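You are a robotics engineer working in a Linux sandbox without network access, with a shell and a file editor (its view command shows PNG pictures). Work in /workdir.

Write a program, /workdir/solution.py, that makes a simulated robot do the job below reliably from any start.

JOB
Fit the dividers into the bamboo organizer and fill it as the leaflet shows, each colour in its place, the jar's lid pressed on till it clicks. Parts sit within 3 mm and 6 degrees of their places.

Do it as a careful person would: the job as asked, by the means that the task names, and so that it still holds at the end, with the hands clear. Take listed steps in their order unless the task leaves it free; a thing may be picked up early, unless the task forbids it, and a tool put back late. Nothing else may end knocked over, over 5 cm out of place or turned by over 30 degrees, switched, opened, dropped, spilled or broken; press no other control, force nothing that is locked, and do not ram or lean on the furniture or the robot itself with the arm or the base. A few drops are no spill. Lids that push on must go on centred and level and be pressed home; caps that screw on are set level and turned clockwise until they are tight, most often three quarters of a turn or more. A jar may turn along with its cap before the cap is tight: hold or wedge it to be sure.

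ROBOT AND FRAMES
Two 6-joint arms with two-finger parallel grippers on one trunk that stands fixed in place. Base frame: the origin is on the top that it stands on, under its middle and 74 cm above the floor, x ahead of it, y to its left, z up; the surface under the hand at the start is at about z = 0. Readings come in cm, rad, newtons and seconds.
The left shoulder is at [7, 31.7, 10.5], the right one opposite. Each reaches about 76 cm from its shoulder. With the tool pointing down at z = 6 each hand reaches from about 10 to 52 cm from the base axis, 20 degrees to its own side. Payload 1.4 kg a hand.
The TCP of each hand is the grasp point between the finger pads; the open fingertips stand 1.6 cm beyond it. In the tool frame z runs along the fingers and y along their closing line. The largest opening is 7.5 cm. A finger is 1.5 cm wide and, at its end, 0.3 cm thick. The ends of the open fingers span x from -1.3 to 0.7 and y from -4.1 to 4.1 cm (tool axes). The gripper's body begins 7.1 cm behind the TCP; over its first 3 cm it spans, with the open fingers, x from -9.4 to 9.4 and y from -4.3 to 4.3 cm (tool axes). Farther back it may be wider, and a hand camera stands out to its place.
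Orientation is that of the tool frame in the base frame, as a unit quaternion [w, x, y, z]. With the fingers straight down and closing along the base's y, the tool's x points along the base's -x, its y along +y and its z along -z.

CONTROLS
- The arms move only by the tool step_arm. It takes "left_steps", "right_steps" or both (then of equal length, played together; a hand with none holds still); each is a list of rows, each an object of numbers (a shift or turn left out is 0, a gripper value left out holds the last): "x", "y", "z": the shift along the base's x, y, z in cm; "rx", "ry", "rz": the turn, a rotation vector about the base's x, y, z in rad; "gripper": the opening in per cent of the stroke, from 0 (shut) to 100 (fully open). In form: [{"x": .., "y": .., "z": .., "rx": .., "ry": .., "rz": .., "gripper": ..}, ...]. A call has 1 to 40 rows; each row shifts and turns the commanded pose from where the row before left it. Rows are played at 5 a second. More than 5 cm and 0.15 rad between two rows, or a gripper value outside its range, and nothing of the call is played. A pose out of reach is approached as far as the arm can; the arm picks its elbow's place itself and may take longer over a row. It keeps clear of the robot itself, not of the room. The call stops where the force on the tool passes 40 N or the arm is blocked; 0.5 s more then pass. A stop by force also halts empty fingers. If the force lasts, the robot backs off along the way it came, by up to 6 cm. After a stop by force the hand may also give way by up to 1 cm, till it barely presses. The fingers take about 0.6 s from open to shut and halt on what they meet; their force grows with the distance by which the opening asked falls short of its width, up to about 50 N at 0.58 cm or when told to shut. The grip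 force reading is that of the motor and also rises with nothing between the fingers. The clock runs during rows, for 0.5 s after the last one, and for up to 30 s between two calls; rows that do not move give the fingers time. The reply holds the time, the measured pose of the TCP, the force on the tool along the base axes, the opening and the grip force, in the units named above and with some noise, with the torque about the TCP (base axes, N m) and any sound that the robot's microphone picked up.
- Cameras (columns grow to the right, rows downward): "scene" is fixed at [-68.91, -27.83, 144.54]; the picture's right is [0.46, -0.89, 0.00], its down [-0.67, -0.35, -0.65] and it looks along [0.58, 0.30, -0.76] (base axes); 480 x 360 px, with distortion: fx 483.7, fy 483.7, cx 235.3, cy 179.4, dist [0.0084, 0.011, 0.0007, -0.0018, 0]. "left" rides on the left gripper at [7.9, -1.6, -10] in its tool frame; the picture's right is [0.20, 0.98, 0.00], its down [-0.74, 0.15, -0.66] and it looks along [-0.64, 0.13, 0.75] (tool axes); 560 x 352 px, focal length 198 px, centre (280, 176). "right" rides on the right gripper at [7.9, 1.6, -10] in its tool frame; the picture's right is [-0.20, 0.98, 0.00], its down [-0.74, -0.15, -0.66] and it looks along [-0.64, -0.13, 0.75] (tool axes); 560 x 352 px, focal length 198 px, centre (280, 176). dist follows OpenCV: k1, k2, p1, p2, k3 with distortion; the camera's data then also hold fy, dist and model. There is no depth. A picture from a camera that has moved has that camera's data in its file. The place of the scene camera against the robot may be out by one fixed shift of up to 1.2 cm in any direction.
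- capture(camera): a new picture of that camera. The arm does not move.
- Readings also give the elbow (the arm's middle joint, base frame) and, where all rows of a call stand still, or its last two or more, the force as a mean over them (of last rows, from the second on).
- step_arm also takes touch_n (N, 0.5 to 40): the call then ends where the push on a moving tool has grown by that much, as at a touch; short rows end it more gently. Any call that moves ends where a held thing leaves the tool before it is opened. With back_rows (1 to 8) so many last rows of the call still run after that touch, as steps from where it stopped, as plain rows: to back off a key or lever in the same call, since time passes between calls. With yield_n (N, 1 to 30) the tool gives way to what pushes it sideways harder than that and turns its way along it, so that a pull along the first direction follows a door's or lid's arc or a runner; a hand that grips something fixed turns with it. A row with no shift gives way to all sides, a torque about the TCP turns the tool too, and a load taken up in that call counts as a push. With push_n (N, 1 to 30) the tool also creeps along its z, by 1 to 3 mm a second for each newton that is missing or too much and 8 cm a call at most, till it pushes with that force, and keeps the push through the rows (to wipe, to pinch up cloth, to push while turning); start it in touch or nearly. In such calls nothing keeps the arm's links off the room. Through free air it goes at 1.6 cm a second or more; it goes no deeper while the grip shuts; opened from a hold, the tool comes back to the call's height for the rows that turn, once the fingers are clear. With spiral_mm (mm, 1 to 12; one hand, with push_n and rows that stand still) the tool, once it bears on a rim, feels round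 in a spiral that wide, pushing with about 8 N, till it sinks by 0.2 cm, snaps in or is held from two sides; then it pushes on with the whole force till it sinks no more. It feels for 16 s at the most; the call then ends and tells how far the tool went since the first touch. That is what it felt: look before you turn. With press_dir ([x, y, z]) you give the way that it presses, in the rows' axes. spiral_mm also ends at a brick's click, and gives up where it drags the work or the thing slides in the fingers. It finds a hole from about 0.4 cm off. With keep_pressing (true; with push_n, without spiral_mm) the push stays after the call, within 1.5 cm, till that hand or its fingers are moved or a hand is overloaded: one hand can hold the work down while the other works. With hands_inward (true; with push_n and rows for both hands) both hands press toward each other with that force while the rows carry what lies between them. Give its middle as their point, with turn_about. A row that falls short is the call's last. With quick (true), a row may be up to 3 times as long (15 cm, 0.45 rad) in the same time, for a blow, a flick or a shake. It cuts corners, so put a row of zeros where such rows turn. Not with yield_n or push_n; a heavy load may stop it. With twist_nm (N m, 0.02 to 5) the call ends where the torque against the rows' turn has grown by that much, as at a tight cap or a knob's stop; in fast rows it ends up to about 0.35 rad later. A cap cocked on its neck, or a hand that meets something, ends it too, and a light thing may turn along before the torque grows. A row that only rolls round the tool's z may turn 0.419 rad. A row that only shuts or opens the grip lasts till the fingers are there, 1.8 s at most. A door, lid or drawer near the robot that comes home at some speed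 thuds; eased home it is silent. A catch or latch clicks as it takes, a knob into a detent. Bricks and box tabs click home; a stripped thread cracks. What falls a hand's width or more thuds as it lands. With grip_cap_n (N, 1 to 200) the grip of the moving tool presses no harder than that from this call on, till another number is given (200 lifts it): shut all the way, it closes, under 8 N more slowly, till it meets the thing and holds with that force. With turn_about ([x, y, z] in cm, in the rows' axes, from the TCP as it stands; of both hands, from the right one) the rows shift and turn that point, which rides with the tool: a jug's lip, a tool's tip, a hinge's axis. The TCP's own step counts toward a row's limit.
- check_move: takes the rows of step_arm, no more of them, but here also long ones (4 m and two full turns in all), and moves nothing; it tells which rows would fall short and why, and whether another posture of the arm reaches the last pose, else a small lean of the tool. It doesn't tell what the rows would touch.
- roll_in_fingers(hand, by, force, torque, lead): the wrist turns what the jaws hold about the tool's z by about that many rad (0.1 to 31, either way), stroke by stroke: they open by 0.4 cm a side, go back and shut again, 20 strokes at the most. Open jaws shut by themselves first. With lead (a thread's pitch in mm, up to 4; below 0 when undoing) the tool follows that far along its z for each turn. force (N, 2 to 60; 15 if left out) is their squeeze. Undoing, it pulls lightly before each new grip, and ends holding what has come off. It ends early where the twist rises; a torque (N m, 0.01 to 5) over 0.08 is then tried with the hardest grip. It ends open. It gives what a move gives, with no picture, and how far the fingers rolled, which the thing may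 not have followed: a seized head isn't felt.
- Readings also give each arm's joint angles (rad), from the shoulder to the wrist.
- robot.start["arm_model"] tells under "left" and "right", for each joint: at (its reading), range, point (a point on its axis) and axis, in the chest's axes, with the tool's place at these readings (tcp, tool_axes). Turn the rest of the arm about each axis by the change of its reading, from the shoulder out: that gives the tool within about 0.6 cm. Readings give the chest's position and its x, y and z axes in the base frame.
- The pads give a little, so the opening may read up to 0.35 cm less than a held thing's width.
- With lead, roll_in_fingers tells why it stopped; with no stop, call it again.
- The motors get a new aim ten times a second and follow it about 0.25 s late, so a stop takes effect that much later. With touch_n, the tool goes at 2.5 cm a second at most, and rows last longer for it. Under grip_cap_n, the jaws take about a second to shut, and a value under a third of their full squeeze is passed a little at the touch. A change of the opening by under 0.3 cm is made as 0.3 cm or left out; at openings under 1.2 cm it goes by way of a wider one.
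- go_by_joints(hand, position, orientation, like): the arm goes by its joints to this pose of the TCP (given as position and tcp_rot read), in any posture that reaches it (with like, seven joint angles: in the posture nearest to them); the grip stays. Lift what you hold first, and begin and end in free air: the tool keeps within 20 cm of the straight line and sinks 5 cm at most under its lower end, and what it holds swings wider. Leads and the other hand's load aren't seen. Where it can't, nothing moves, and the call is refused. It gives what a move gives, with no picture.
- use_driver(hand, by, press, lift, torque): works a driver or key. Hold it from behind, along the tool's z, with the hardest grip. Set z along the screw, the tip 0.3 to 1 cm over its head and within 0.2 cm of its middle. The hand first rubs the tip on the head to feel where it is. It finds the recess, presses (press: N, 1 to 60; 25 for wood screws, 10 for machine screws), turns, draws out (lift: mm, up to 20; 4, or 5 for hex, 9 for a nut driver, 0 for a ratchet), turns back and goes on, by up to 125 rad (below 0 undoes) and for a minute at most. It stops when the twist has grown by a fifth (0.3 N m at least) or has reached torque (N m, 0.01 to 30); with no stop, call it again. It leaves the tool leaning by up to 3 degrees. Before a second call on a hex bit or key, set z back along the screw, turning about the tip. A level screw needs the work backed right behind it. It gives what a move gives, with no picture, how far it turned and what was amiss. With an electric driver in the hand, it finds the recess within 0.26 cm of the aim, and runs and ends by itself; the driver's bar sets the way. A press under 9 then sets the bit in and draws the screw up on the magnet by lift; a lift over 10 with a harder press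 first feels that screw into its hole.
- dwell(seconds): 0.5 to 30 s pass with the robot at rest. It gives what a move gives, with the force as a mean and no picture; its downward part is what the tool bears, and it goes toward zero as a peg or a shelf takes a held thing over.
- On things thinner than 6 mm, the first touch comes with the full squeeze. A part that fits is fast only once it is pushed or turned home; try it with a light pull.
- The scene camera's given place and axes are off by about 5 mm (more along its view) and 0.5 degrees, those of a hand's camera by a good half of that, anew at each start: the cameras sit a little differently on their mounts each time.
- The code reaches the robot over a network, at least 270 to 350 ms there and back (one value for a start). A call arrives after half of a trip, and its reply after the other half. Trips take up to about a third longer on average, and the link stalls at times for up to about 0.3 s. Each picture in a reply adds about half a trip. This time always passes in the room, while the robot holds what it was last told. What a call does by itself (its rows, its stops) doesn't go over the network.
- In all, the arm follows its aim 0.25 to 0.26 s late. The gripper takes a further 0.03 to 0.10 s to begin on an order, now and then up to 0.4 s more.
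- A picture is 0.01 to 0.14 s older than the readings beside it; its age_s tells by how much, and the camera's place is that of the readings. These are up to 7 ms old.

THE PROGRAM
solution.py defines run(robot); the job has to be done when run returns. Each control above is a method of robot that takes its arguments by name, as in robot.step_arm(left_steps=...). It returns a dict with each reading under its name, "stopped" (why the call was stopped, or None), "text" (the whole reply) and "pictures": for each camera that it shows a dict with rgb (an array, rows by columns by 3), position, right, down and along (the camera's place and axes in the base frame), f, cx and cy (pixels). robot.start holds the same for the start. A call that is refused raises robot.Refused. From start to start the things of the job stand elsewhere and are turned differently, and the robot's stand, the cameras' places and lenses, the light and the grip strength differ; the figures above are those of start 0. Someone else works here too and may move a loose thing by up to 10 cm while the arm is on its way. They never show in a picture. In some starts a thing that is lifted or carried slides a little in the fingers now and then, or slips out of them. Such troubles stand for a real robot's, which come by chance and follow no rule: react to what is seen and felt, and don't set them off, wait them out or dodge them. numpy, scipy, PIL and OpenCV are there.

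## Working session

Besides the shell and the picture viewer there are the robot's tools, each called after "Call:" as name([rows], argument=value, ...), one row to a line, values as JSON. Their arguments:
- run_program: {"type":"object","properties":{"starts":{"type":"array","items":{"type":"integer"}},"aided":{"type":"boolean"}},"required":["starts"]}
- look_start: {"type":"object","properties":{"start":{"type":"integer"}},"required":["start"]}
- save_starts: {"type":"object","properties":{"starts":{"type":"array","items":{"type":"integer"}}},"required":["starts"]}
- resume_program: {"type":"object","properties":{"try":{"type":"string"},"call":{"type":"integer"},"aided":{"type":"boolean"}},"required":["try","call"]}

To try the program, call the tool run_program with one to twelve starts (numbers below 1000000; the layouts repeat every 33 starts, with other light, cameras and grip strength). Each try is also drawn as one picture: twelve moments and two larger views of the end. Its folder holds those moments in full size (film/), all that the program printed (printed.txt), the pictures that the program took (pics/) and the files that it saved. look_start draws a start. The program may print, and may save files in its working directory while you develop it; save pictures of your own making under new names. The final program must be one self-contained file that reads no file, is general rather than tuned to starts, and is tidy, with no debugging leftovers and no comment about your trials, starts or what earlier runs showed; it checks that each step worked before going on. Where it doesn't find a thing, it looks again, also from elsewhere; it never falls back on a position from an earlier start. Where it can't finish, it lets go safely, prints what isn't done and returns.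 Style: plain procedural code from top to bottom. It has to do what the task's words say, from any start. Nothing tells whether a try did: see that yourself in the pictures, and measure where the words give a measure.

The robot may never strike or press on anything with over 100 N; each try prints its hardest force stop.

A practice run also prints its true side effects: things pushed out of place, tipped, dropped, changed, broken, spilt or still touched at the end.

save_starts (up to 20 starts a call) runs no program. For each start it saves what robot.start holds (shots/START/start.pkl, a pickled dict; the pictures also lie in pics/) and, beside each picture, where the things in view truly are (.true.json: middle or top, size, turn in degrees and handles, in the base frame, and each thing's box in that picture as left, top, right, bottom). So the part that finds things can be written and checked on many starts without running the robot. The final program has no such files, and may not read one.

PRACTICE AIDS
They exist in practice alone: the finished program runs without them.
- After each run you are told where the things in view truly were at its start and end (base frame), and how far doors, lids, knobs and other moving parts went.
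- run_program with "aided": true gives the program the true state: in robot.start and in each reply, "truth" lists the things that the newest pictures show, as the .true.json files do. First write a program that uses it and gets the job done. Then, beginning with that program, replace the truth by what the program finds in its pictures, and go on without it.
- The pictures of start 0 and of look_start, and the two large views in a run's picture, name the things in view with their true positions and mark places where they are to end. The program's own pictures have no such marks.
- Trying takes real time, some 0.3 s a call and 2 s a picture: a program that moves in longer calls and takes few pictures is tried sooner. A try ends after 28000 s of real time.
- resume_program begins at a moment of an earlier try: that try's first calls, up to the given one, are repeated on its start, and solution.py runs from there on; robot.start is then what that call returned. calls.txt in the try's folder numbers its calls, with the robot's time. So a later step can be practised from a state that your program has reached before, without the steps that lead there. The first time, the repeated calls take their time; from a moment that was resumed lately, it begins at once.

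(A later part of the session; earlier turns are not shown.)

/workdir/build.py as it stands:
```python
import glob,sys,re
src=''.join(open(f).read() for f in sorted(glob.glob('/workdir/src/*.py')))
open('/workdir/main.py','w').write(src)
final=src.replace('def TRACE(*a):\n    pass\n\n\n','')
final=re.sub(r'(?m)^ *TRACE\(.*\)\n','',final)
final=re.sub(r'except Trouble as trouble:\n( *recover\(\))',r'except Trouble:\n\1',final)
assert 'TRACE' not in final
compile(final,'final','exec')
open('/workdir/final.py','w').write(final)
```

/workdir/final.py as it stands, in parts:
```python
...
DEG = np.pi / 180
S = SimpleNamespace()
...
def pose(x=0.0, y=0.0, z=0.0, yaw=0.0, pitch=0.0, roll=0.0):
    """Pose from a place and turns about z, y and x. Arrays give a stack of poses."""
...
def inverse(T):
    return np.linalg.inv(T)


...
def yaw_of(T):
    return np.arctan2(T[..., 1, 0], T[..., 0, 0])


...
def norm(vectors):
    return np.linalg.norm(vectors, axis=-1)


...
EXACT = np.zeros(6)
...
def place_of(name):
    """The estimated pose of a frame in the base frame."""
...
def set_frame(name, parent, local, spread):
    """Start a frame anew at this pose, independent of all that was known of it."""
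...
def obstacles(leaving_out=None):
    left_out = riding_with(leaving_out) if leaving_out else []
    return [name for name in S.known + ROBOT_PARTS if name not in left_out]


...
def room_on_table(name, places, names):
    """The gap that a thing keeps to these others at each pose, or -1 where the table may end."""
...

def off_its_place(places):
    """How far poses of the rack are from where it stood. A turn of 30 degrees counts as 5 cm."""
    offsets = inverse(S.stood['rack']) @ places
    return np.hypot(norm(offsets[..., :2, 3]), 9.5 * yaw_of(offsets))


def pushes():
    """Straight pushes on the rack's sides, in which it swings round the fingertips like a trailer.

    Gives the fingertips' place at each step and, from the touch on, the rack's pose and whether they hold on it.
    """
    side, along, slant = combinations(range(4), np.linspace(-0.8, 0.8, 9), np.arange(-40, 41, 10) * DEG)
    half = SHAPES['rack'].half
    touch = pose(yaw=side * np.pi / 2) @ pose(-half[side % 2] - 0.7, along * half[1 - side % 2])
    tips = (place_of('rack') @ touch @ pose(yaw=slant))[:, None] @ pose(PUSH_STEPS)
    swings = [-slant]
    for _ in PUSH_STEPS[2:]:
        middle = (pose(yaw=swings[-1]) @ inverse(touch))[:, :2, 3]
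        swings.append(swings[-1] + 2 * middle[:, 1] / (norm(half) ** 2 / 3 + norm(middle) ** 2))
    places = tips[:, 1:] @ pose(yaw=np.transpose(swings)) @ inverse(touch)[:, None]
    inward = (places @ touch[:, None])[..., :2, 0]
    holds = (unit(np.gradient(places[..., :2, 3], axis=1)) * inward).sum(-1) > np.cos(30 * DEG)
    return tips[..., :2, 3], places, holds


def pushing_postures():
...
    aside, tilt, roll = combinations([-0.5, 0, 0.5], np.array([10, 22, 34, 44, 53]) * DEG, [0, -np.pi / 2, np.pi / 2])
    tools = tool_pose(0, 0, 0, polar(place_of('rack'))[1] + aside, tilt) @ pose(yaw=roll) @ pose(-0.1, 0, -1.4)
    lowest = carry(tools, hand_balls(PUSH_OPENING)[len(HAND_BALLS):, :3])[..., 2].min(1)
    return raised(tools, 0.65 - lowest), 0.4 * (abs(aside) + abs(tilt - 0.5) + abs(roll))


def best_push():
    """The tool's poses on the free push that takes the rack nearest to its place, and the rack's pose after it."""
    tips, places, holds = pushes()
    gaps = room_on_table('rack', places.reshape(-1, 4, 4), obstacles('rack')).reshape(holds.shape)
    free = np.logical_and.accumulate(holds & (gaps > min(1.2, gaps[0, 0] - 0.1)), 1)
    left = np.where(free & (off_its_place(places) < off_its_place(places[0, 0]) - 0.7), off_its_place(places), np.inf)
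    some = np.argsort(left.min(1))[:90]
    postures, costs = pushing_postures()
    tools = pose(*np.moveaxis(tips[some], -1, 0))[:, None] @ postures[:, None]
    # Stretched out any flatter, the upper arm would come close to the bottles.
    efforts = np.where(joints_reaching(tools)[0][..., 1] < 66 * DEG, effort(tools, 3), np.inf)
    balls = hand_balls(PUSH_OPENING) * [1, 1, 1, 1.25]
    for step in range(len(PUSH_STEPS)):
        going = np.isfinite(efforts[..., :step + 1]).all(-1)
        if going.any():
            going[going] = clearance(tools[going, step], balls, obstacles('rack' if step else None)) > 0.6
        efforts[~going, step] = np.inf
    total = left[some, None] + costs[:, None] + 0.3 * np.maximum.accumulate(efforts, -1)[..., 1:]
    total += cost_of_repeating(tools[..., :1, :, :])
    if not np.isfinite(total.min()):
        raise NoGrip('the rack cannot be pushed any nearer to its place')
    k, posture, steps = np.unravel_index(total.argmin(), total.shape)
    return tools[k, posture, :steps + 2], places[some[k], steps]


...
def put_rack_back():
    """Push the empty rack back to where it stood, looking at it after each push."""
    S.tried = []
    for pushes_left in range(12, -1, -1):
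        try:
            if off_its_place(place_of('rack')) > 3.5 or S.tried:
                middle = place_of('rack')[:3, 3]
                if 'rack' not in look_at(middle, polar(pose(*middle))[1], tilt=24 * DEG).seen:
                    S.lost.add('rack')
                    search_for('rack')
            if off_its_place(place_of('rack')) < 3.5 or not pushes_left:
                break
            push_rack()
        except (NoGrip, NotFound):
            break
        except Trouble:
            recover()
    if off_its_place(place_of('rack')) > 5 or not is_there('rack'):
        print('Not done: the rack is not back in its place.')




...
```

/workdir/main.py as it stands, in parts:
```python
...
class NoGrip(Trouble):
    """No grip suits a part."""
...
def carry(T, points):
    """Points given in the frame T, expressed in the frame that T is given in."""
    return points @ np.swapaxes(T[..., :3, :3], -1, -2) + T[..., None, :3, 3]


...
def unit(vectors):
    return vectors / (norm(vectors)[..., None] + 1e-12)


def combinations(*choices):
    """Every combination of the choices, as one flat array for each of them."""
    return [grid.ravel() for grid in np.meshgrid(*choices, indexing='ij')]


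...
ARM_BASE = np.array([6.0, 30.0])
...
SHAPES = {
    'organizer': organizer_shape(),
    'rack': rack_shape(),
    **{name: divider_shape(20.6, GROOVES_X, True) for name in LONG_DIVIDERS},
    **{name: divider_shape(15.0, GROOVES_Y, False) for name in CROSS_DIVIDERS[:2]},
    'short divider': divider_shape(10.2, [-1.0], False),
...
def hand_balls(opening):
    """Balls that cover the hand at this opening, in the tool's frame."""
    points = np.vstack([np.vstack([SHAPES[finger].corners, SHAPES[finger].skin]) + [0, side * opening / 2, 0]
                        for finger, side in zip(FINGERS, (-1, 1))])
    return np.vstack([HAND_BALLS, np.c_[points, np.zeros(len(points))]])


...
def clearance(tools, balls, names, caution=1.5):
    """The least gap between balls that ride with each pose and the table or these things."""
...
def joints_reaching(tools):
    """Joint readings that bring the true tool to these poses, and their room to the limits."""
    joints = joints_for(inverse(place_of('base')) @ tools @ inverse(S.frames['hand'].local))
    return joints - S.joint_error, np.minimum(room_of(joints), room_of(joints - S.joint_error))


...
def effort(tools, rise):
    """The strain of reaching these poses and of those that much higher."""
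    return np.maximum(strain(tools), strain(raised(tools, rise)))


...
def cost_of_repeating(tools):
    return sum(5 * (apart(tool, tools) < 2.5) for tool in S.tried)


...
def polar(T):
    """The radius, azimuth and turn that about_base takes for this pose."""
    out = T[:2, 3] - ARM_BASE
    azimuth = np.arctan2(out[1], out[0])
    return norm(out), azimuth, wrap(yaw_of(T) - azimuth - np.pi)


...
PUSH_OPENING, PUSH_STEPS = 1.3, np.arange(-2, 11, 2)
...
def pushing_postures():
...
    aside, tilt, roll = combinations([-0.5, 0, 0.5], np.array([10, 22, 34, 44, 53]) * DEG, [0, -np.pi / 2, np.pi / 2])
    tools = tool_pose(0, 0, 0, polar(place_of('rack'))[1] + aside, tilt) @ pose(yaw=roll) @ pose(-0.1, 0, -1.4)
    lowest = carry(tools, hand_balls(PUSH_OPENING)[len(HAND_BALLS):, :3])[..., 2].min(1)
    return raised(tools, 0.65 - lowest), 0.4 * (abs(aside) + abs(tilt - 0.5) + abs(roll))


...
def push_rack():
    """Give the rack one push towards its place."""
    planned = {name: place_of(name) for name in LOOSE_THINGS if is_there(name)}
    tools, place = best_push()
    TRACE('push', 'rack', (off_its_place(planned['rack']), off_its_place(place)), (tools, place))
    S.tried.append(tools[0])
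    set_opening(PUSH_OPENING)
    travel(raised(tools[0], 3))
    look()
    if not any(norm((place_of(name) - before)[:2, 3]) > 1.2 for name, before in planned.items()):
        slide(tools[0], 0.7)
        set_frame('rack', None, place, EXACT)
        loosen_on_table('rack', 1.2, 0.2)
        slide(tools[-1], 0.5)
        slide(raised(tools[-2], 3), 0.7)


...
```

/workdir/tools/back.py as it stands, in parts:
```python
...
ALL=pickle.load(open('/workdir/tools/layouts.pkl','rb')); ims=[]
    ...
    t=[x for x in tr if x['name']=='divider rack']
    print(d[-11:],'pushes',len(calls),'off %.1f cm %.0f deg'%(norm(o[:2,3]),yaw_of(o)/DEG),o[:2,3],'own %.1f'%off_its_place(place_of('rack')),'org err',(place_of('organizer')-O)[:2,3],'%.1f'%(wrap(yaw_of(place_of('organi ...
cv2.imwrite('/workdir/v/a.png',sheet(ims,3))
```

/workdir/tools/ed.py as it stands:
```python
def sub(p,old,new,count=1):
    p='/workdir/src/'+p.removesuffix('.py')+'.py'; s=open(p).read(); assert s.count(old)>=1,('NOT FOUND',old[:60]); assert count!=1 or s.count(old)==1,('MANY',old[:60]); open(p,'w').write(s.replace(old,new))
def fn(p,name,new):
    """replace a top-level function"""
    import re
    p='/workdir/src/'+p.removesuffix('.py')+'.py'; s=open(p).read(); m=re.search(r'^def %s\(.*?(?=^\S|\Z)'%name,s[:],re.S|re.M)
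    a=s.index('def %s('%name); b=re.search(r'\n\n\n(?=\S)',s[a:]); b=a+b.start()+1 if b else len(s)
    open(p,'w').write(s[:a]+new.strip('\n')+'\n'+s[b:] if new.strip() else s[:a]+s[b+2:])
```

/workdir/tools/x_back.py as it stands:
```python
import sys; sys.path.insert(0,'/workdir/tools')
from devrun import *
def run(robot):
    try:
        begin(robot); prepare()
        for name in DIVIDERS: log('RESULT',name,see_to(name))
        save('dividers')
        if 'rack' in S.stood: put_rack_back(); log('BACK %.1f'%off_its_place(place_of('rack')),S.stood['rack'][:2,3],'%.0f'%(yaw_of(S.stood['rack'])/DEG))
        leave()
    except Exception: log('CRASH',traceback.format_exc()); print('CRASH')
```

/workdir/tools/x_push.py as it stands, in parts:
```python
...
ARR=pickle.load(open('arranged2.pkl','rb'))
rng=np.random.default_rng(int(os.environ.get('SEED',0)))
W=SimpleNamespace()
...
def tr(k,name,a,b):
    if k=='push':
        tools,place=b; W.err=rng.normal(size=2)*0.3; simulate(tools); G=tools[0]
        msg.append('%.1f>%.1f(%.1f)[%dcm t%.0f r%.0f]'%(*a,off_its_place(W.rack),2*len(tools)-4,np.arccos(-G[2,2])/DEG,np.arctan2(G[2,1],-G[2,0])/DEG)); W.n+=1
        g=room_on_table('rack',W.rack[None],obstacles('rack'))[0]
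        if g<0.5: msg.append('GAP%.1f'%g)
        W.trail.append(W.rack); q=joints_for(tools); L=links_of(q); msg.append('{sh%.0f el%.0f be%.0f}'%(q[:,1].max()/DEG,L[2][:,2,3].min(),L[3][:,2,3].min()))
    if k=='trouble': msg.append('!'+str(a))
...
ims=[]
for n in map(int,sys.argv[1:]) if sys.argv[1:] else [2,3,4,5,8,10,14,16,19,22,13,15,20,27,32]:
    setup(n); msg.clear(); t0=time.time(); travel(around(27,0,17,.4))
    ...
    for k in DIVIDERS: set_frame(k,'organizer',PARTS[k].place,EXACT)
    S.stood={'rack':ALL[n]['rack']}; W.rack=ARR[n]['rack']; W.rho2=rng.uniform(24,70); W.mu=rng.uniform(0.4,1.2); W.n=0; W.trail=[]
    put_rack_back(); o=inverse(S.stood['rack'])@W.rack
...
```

```bash
cd /workdir/tools; export OMP_NUM_THREADS=1 OPENBLAS_NUM_THREADS=1; python3 - <<'E'
from ed import *
sub('j_push','np.array([10, 22, 34, 44, 53]) * DEG','np.array([10, 22, 34, 44, 53, 60]) * DEG')
sub('j_push','np.cos(30 * DEG)','np.cos(17 * DEG)')
sub('j_push','np.arange(-40, 41, 10) * DEG','np.arange(-32, 33, 8) * DEG')
fn('j_push','off_its_place','''
def off_its_place(places):
    """How far poses of the rack are from where it stood: their shift, and their turn with 30 degrees as 5 cm."""
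    offsets = inverse(S.stood['rack']) @ places
    return np.stack([norm(offsets[..., :2, 3]), 9.5 * abs(yaw_of(offsets))], -1)
''')
sub('j_push','''    left = np.where(free & (off_its_place(places) < off_its_place(places[0, 0]) - 0.7), off_its_place(places), np.inf)
''','''    left = norm(off_its_place(places))
    left = np.where(free & (left < left[0, 0] - 0.5), left, np.inf)
''')
sub('j_push',"(off_its_place(planned['rack']), off_its_place(place))","(norm(off_its_place(planned['rack'])), norm(off_its_place(place)))")
sub('j_push',"off_its_place(place_of('rack')) > 3.5 or","norm(off_its_place(place_of('rack'))) > 3.2 or")
sub('j_push',"off_its_place(place_of('rack')) < 3.5 or","norm(off_its_place(place_of('rack'))) < 3.2 or")
sub('j_push',"off_its_place(place_of('rack')) > 5 or","off_its_place(place_of('rack')).max() > 5 or")
E
sed -i 's/off_its_place(W.rack)/norm(off_its_place(W.rack))/; s/W.mu=rng.uniform(0.4,1.2)/W.mu=rng.uniform(0.15,0.6)/; s/W.err=rng.normal(size=2)\*0.3/W.err=rng.normal(size=2)*0.55/' x_push.py
sed -i "s/%off_its_place(place_of('rack'))/%norm(off_its_place(place_of('rack')))/" x_back.py back.py
python3 - <<'E'
s=open('x_push.py').read()
s=s.replace("    S.stood={'rack':ALL[n]['rack']}; W.rack=ARR[n]['rack'];","    P=ARR[n]['rack']@pose(*rng.normal(size=2)*1.2,0,rng.normal()*0.1)\n    if room_on_table('rack',P[None],obstacles('rack'))[0]>1: set_frame('rack',None,P,EXACT)\n    S.stood={'rack':ALL[n]['rack']}; W.rack=place_of('rack');")
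open('x_push.py','w').write(s)
E
cd ..; python3 build.py; awk 'length>120' final.py; cd tools; for s in 1 2 3 4 5 6; do SEED=$s python3 x_push.py | awk '/END/{printf "%s:%s/%s/%s ", $1,$6,$8,$10} /GAP|!|Not/{print "\n"$0}'; echo; done
```

```text
    aside, tilt, roll = combinations([-0.5, 0, 0.5], np.array([10, 22, 34, 44, 53, 60]) * DEG, [0, -np.pi / 2, np.pi / 2])
2:3/2.7/-6 3:2/1.9/3 4:3/0.5/-2 5:4/1.1/10 8:3/2.0/-2 10:2/0.2/4 
Not done: the rack is not back in its place.
14:3/7.2/-15 16:3/3.3/-7 19:3/3.8/4 22:3/1.9/-2 13:3/2.6/-6 15:2/1.6/-3 20:1/1.8/-8 27:2/0.2/-2 32:2/0.1/-0 
2:3/1.0/-0 3:2/0.7/3 4:2/2.5/-8 5:3/1.1/-13 8:10/3.1/-6 10:2/2.4/-7 
Not done: the rack is not back in its place.
14:3/6.1/-15 16:2/3.2/-11 19:3/4.4/1 22:3/1.0/0 13:2/2.3/-7 15:1/2.0/-4 20:1/1.2/-8 27:1/2.3/-6 32:1/2.2/-2 
2:3/0.9/-3 3:2/0.4/-1 4:2/1.0/-1 
Not done: the rack is not back in its place.
5:5/7.5/-12 8:4/3.7/-0 
8 mu 0.3 rho2 63 4 END 3.7 cm -0 deg 24.6>18.5(18.1)[8cm t34 r0] GAP0.2 {sh53 el26 be25} 18.1>15.6(15.6)[4cm t60 r90] {sh46 el29 be14} 15.6>9.4(8.9)[8cm t44 r90] GAP0.5 {sh59 el24 be20} 8.9>3.3(3.7)[6cm t53 r90] {sh65 el22 be17} 2s
10:2/1.7/-1 14:7/1.9/-14 16:4/3.3/-11 19:2/2.9/-1 22:3/1.7/-2 13:3/1.0/-10 15:2/0.9/-2 20:1/1.8/-15 27:1/2.1/-8 32:1/2.9/-5 
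2:3/0.8/-1 3:2/1.9/10 4:3/1.2/6 5:3/2.0/11 
Not done: the rack is not back in its place.
8:3/7.8/-40 10:2/1.2/-5 
Not done: the rack is not back in its place.
14:3/6.5/-16 16:2/2.8/1 19:5/2.3/13 22:3/0.5/-8 13:2/0.8/1 15:1/1.5/-11 20:1/0.5/-7 27:1/2.4/-11 32:2/1.3/-3 
2:3/0.7/-5 3:3/0.3/4 4:3/0.5/5 5:4/1.4/-11 
Not done: the rack is not back in its place.
8:4/5.6/-35 10:2/1.5/1 
Not done: the rack is not back in its place.
14:3/5.9/-19 16:2/2.4/-2 19:4/1.4/15 22:2/3.0/7 13:2/0.8/-0 15:2/1.0/-2 20:1/1.8/1 27:1/0.8/-16 32:2/1.3/-3 
2:3/0.2/0 3:2/0.8/-9 4:3/0.1/0 5:3/1.4/13 8:6/2.2/-10 
8 mu 0.2 rho2 65 6 END 2.2 cm -10 deg 25.6>18.1(17.9)[10cm t22 r-90] GAP0.0 {sh48 el28 be25} 17.9>11.0(11.0)[8cm t44 r90] {sh64 el22 be20} 11.0>7.5(8.5)[4cm t44 r90] {sh57 el25 be20} 8.5>5.3(5.9)[6cm t53 r-90] {sh60 el24 be17} 5.9>3.9(3.7)[2cm t44 r90] {sh64 el22 be20} 3.7>2.3(2.8)[2cm t53 r90] {sh63 el22 be17} 2s
10:2/0.9/-8 14:3/1.3/2 16:3/3.2/-11 
Not done: the rack is not back in its place.
19:2/5.7/16 22:3/1.0/2 13:3/1.9/-11 15:1/0.2/1 20:1/2.0/-3 27:1/1.8/-10 32:2/0.4/-1 
```

```bash
cd /workdir/tools; export OMP_NUM_THREADS=1 OPENBLAS_NUM_THREADS=1; python3 - <<'E'
from ed import *
sub('j_push','''    aside, tilt, roll = combinations([-0.5, 0, 0.5], np.array([10, 22, 34, 44, 53, 60]) * DEG, [0, -np.pi / 2, np.pi / 2])
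''','''    aside, tilt, roll = (DEG * turn for turn in combinations([-30, 0, 30], [10, 22, 34, 44, 53, 60], [0, -90, 90]))
''')
sub('j_push','''    left = norm(off_its_place(places))
''','''    # A sideways offset counts extra, since far out only the rack's near side can be reached.
    sideways = (places - S.stood['rack'])[..., :3, 3] @ pose(yaw=polar(S.stood['rack'])[1])[:3, 1]
    left = np.hypot(norm(off_its_place(places) * [1, W2]), W1 * sideways)
''')
E
cd ..; python3 build.py; cd tools; sed -i "s/^ARR=/M.W1,M.W2=float(os.environ.get('W1',2)),float(os.environ.get('W2',1))\nARR=/" x_push.py; sed -i "s/^ims=\[\]/ims=[]; REP=int(os.environ.get('REP',1))/; s/^for n in map(int,sys.argv\[1:\]) if/for n in list(map(int,sys.argv[1:]))*REP if/" x_push.py
for w in "1.5 1" "2.5 1" "2.5 1.5" "4 2"; do set -- $w; echo "W $w"; W1=$1 W2=$2 REP=8 SEED=1 python3 x_push.py 5 8 14 16 19 | awk '/END/{n++; p+=$6; if($8>5||$10>30||$10<-30){f++; printf "%s:%s/%s/%s ", $1,$6,$8,$10}; e+=$8} /GAP-/{g++} END{print "\nfail",f,"of",n,"pushes",p/n,"mean",e/n,"touch",g}'; done
```

```text
W 1.5 1
5:2/10.6/-18 5:2/10.3/-14 8:2/10.2/-47 8:3/8.8/-41 5:2/11.0/-17 5:2/11.3/-19 8:3/8.1/-43 
fail 7 of 40 pushes 3.975 mean 2.99 touch 1
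W 2.5 1
5:2/11.5/-17 14:2/12.4/-54 5:2/10.8/-18 14:2/12.1/-58 5:2/12.3/-17 14:2/12.7/-64 5:2/13.1/-14 14:2/10.9/-64 
fail 8 of 40 pushes 4.075 mean 3.7175 touch 
W 2.5 1.5
5:2/11.5/-17 5:2/13.7/-13 5:2/11.9/-15 14:2/11.9/-55 5:4/5.5/8 5:2/12.8/-18 14:2/12.0/-56 
fail 7 of 40 pushes 4.05 mean 3.54 touch 
W 4 2
5:2/11.5/-17 5:2/13.4/-12 8:7/5.2/5 5:6/6.8/6 14:7/5.1/-3 5:2/13.5/-12 8:9/5.4/2 14:2/11.8/-56 5:2/10.6/-25 8:4/12.7/-39 5:6/5.9/0 5:3/14.2/-16 8:6/7.1/-1 
fail 13 of 40 pushes 4.825 mean 4.365 touch 3
```

```bash
cd /workdir/tools; export OMP_NUM_THREADS=1 OPENBLAS_NUM_THREADS=1; W1=2.5 W2=1 REP=5 SEED=1 python3 x_push.py 5 14 | sed 's/{[^}]*}//g'
```

```text
Not done: the rack is not back in its place.
5 mu 0.3 rho2 68 2 END 11.5 cm -17 deg 25.4>17.3(17.6)[10cm t22 r-90]  17.6>12.0(11.8)[8cm t34 r90]  2s
14 mu 0.5 rho2 39 7 END 2.3 cm -16 deg 22.2>18.3(18.4)[10cm t22 r0]  18.4>14.5(14.5)[6cm t44 r0]  14.5>12.8(13.1)[2cm t34 r90]  13.1>9.2(9.2)[4cm t44 r90]  9.2>5.8(5.5)[4cm t44 r90]  5.5>4.1(5.0)[2cm t44 r90]  5.0>3.4(3.5)[2cm t44 r90]  3s
5 mu 0.5 rho2 53 5 END 2.6 cm 4 deg 24.7>15.8(15.5)[10cm t34 r90]  15.5>6.9(7.3)[10cm t53 r90]  7.3>4.5(4.8)[4cm t44 r90]  4.8>3.9(4.2)[2cm t53 r-90]  4.2>2.3(2.7)[2cm t44 r90]  2s
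Not done: the rack is not back in its place.
14 mu 0.2 rho2 59 2 END 12.9 cm -59 deg 21.2>17.2(17.1)[10cm t34 r0]  17.1>15.8(16.1)[2cm t34 r0]  2s
Not done: the rack is not back in its place.
5 mu 0.5 rho2 63 2 END 13.0 cm -14 deg 24.4>16.5(17.2)[10cm t34 r90]  17.2>13.2(13.2)[6cm t34 r0]  2s
Not done: the rack is not back in its place.
14 mu 0.2 rho2 37 2 END 11.7 cm -60 deg 22.2>18.4(18.6)[10cm t22 r0]  18.6>14.9(15.3)[6cm t44 r0]  2s
Not done: the rack is not back in its place.
5 mu 0.2 rho2 51 2 END 13.5 cm -19 deg 24.4>16.5(16.7)[10cm t34 r90]  16.7>12.9(13.9)[6cm t44 r0]  2s
Not done: the rack is not back in its place.
14 mu 0.5 rho2 34 2 END 12.4 cm -54 deg 22.2>17.9(17.8)[10cm t22 r-90]  17.8>15.2(15.3)[4cm t44 r0]  2s
5 mu 0.2 rho2 42 7 END 1.3 cm -10 deg 25.2>21.4(21.4)[8cm t34 r-90]  21.4>13.3(13.9)[10cm t34 r90]  13.9>9.7(10.6)[6cm t44 r0]  10.6>9.4(9.2)[2cm t34 r90]  9.2>5.7(5.7)[4cm t34 r90]  5.7>4.2(4.4)[2cm t53 r90]  4.4>2.5(2.2)[2cm t44 r90]  3s
14 mu 0.3 rho2 27 7 END 1.9 cm -6 deg 22.2>18.3(18.8)[10cm t22 r0]  18.8>13.6(13.7)[8cm t44 r0]  13.7>12.2(12.6)[2cm t34 r0]  12.6>9.0(9.6)[4cm t44 r90]  9.6>8.8(9.0)[2cm t60 r-90]  9.0>5.4(6.7)[4cm t44 r90]  6.7>3.1(2.2)[4cm t44 r90]  3s
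```

View /workdir/v/a.png

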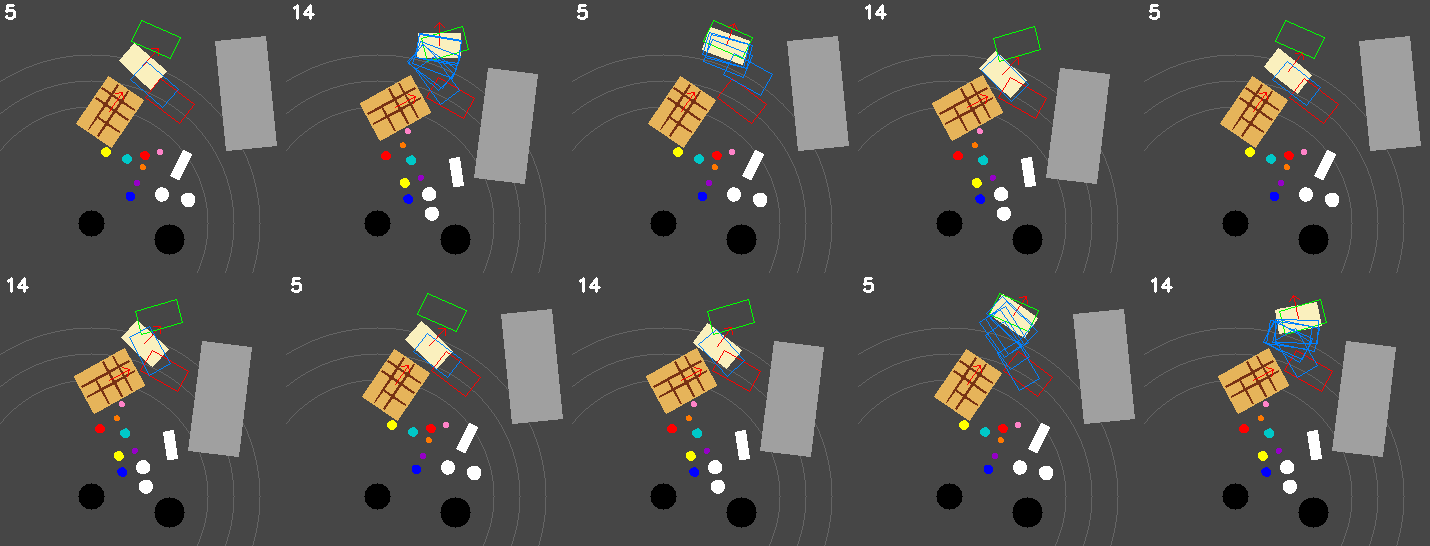

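```bash
cd /workdir/tools; export OMP_NUM_THREADS=1 OPENBLAS_NUM_THREADS=1; python3 - <<'E'
from ed import *
fn('j_push','pushes','''
def pushes():
    """Straight pushes on the rack's sides, in which it swings round the fingertips like a trailer.

    Gives, in its frame, their place at each step and, from the touch on, its pose and whether they still hold on it.
    """
    side, along, slant = combinations(range(4), np.linspace(-0.8, 0.8, 9), np.arange(-32, 33, 8) * DEG)
    half = SHAPES['rack'].half
    touch = pose(yaw=side * np.pi / 2) @ pose(-half[side % 2] - 0.7, along * half[1 - side % 2])
    tips = (touch @ pose(yaw=slant))[:, None] @ pose(PUSH_STEPS)
    swings = [-slant]
    for _ in PUSH_STEPS[2:]:
        middle = (pose(yaw=swings[-1]) @ inverse(touch))[:, :2, 3]
        swings.append(swings[-1] + 2 * middle[:, 1] / (norm(half) ** 2 / 3 + norm(middle) ** 2))
    moves = tips[:, 1:] @ pose(yaw=np.transpose(swings)) @ inverse(touch)[:, None]
    inward = (moves @ touch[:, None])[..., :2, 0]
    holds = (unit(np.gradient(moves[..., :2, 3], axis=1)) * inward).sum(-1) > np.cos(17 * DEG)
    return tips[..., :3, 3], moves, np.logical_and.accumulate(holds, 1)


def outlook(places):
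    """How near to its place a further push can take the rack from each pose, if the hand needs the usual room."""
    tips, moves, holds = pushes()
    tips = carry(places[:, None], tips[holds[:, 1]])
    outside = (abs(carry(inverse(place_of('organizer')), tips)) - SHAPES['organizer'].half)[..., :2].max(-1)
    room = np.logical_and.accumulate((norm(tips[..., :2] - ARM_BASE) < 70.5) & (outside > W1), -1)[..., 1:]
    left = norm(off_its_place(places[:, None, None] @ moves[holds[:, 1]]))
    return np.where(room & holds[holds[:, 1]], left, left[..., :1]).min((1, 2))
''')
fn('j_push','best_push','''
def best_push():
    """The tool's poses on the free push that does most to get the rack to its place, and the rack's pose after it."""
    tips, moves, holds = pushes()
    tips, places = carry(place_of('rack'), tips), place_of('rack') @ moves
    gaps = room_on_table('rack', places.reshape(-1, 4, 4), obstacles('rack')).reshape(holds.shape)
    left = norm(off_its_place(places))
    useful = holds & np.logical_and.accumulate(gaps > min(1.2, gaps[0, 0] - 0.1), 1) & (left < left[0, 0] - 0.5)
    if useful.any():
        left[useful] += W2 * outlook(places[useful])
    left[~useful] = np.inf
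    some = np.argsort(left.min(1))[:90]
    postures, costs = pushing_postures()
    tools = pose(*np.moveaxis(tips[some], -1, 0))[:, None] @ postures[:, None]
    # Stretched out any flatter, the upper arm would come close to the bottles.
    efforts = np.where(joints_reaching(tools)[0][..., 1] < 66 * DEG, effort(tools, 3), np.inf)
    balls = hand_balls(PUSH_OPENING) * [1, 1, 1, 1.25]
    for step in range(len(PUSH_STEPS)):
        going = np.isfinite(efforts[..., :step + 1]).all(-1)
        if going.any():
            going[going] = clearance(tools[going, step], balls, obstacles('rack' if step else None)) > 0.6
        efforts[~going, step] = np.inf
    total = left[some, None] + costs[:, None] + 0.3 * np.maximum.accumulate(efforts, -1)[..., 1:]
    total += cost_of_repeating(tools[..., :1, :, :])
    if not np.isfinite(total.min()):
        raise NoGrip('the rack cannot be pushed any nearer to its place')
    k, posture, steps = np.unravel_index(total.argmin(), total.shape)
    return tools[k, posture, :steps + 2], places[some[k], steps]
''')
E
cd ..; python3 build.py; cd tools; 
for w in "3 2" "5 2" "5 4"; do set -- $w; echo "W $w"; W1=$1 W2=$2 REP=8 SEED=1 python3 x_push.py 5 8 14 16 19 | awk '/END/{n++; p+=$6; if($8>5||$10>30||$10<-30){f++; printf "%s:%s/%s/%s ", $1,$6,$8,$10}; e+=$8} /GAP-/{g++} END{print "\nfail",f,"of",n,"pushes",p/n,"mean",e/n,"touch",g}'; done
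```

```text
W 3 2
8:4/5.7/1 
fail 1 of 40 pushes 3.575 mean 2.0025 touch 2
W 5 2
8:3/8.0/-39 
fail 1 of 40 pushes 3.425 mean 2.2475 touch 2
W 5 4
8:3/10.7/-24 5:3/6.1/3 
fail 2 of 40 pushes 3.5 mean 2.2525 touch 1
```

```bash
cd /workdir; ls; cat src/j_push.py; cat build.py
```

```text
__pycache__
build.py
final.py
final_049.py
main.py
pics
runs
shots
solution.py
src
start0
tools
v
# ---------------------------------------------------------------- pushing the empty rack back

PUSH_OPENING, PUSH_STEPS = 1.3, np.arange(-2, 11, 2)


def off_its_place(places):
    """How far poses of the rack are from where it stood: their shift, and their turn with 30 degrees as 5 cm."""
    offsets = inverse(S.stood['rack']) @ places
    return np.stack([norm(offsets[..., :2, 3]), 9.5 * abs(yaw_of(offsets))], -1)


def pushes():
    """Straight pushes on the rack's sides, in which it swings round the fingertips like a trailer.

    Gives, in its frame, their place at each step and, from the touch on, its pose and whether they still hold on it.
    """
    side, along, slant = combinations(range(4), np.linspace(-0.8, 0.8, 9), np.arange(-32, 33, 8) * DEG)
    half = SHAPES['rack'].half
    touch = pose(yaw=side * np.pi / 2) @ pose(-half[side % 2] - 0.7, along * half[1 - side % 2])
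    tips = (touch @ pose(yaw=slant))[:, None] @ pose(PUSH_STEPS)
    swings = [-slant]
    for _ in PUSH_STEPS[2:]:
        middle = (pose(yaw=swings[-1]) @ inverse(touch))[:, :2, 3]
        swings.append(swings[-1] + 2 * middle[:, 1] / (norm(half) ** 2 / 3 + norm(middle) ** 2))
    moves = tips[:, 1:] @ pose(yaw=np.transpose(swings)) @ inverse(touch)[:, None]
    inward = (moves @ touch[:, None])[..., :2, 0]
    holds = (unit(np.gradient(moves[..., :2, 3], axis=1)) * inward).sum(-1) > np.cos(17 * DEG)
    return tips[..., :3, 3], moves, np.logical_and.accumulate(holds, 1)


def outlook(places):
    """How near to its place a further push can take the rack from each pose, if the hand needs the usual room."""
    tips, moves, holds = pushes()
    tips = carry(places[:, None], tips[holds[:, 1]])
    outside = (abs(carry(inverse(place_of('organizer')), tips)) - SHAPES['organizer'].half)[..., :2].max(-1)
    room = np.logical_and.accumulate((norm(tips[..., :2] - ARM_BASE) < 70.5) & (outside > W1), -1)[..., 1:]
    left = norm(off_its_place(places[:, None, None] @ moves[holds[:, 1]]))
    return np.where(room & holds[holds[:, 1]], left, left[..., :1]).min((1, 2))


def pushing_postures():
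    """Tool poses with the fingertips just over the origin, and their costs. On its side the hand reaches farther."""
    aside, tilt, roll = (DEG * turn for turn in combinations([-30, 0, 30], [10, 22, 34, 44, 53, 60], [0, -90, 90]))
    tools = tool_pose(0, 0, 0, polar(place_of('rack'))[1] + aside, tilt) @ pose(yaw=roll) @ pose(-0.1, 0, -1.4)
    lowest = carry(tools, hand_balls(PUSH_OPENING)[len(HAND_BALLS):, :3])[..., 2].min(1)
    return raised(tools, 0.65 - lowest), 0.4 * (abs(aside) + abs(tilt - 0.5) + abs(roll))


def best_push():
    """The tool's poses on the free push that does most to get the rack to its place, and the rack's pose after it."""
    tips, moves, holds = pushes()
    tips, places = carry(place_of('rack'), tips), place_of('rack') @ moves
    gaps = room_on_table('rack', places.reshape(-1, 4, 4), obstacles('rack')).reshape(holds.shape)
    left = norm(off_its_place(places))
    useful = holds & np.logical_and.accumulate(gaps > min(1.2, gaps[0, 0] - 0.1), 1) & (left < left[0, 0] - 0.5)
    if useful.any():
        left[useful] += W2 * outlook(places[useful])
    left[~useful] = np.inf
    some = np.argsort(left.min(1))[:90]
    postures, costs = pushing_postures()
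    tools = pose(*np.moveaxis(tips[some], -1, 0))[:, None] @ postures[:, None]
    # Stretched out any flatter, the upper arm would come close to the bottles.
    efforts = np.where(joints_reaching(tools)[0][..., 1] < 66 * DEG, effort(tools, 3), np.inf)
    balls = hand_balls(PUSH_OPENING) * [1, 1, 1, 1.25]
    for step in range(len(PUSH_STEPS)):
        going = np.isfinite(efforts[..., :step + 1]).all(-1)
        if going.any():
            going[going] = clearance(tools[going, step], balls, obstacles('rack' if step else None)) > 0.6
        efforts[~going, step] = np.inf
    total = left[some, None] + costs[:, None] + 0.3 * np.maximum.accumulate(efforts, -1)[..., 1:]
    total += cost_of_repeating(tools[..., :1, :, :])
    if not np.isfinite(total.min()):
        raise NoGrip('the rack cannot be pushed any nearer to its place')
    k, posture, steps = np.unravel_index(total.argmin(), total.shape)
    return tools[k, posture, :steps + 2], places[some[k], steps]


def push_rack():
    """Give the rack one push towards its place."""
    planned = {name: place_of(name) for name in LOOSE_THINGS if is_there(name)}
    tools, place = best_push()
    TRACE('push', 'rack', (norm(off_its_place(planned['rack'])), norm(off_its_place(place))), (tools, place))
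    S.tried.append(tools[0])
    set_opening(PUSH_OPENING)
    travel(raised(tools[0], 3))
    look()
    if not any(norm((place_of(name) - before)[:2, 3]) > 1.2 for name, before in planned.items()):
        slide(tools[0], 0.7)
        set_frame('rack', None, place, EXACT)
        loosen_on_table('rack', 1.2, 0.2)
        slide(tools[-1], 0.5)
        slide(raised(tools[-2], 3), 0.7)


def put_rack_back():
    """Push the empty rack back to where it stood, looking at it after each push."""
    S.tried = []
    for pushes_left in range(12, -1, -1):
        try:
            if norm(off_its_place(place_of('rack'))) > 3.2 or S.tried:
                middle = place_of('rack')[:3, 3]
                if 'rack' not in look_at(middle, polar(pose(*middle))[1], tilt=24 * DEG).seen:
                    S.lost.add('rack')
                    search_for('rack')
            if norm(off_its_place(place_of('rack'))) < 3.2 or not pushes_left:
                break
            push_rack()
        except (NoGrip, NotFound):
            break
        except Trouble as trouble:
            TRACE('trouble', 'rack', trouble, None)
            recover()
    if off_its_place(place_of('rack')).max() > 5 or not is_there('rack'):
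        print('Not done: the rack is not back in its place.')


import glob,sys,re
src=''.join(open(f).read() for f in sorted(glob.glob('/workdir/src/*.py')))
open('/workdir/main.py','w').write(src)
final=src.replace('def TRACE(*a):\n    pass\n\n\n','')
final=re.sub(r'(?m)^ *TRACE\(.*\)\n','',final)
final=re.sub(r'except Trouble as trouble:\n( *recover\(\))',r'except Trouble:\n\1',final)
assert 'TRACE' not in final
compile(final,'final','exec')
open('/workdir/final.py','w').write(final)
```

```bash
cd /workdir; ls src; wc -l src/*.py
```

```text
a_math.py
b_shapes.py
c_filter.py
d_vision.py
e_seeing.py
f_ways.py
g_moves.py
h_grips.py
i_put.py
j_drag.py
j_push.py
k_fallen.py
y_survey.py
z_run.py
   174 src/a_math.py
   160 src/b_shapes.py
   159 src/c_filter.py
   260 src/d_vision.py
   328 src/e_seeing.py
   143 src/f_ways.py
   142 src/g_moves.py
   192 src/h_grips.py
   274 src/i_put.py
   241 src/j_drag.py
   116 src/j_push.py
   294 src/k_fallen.py
    53 src/y_survey.py
   181 src/z_run.py
  2717 total
```

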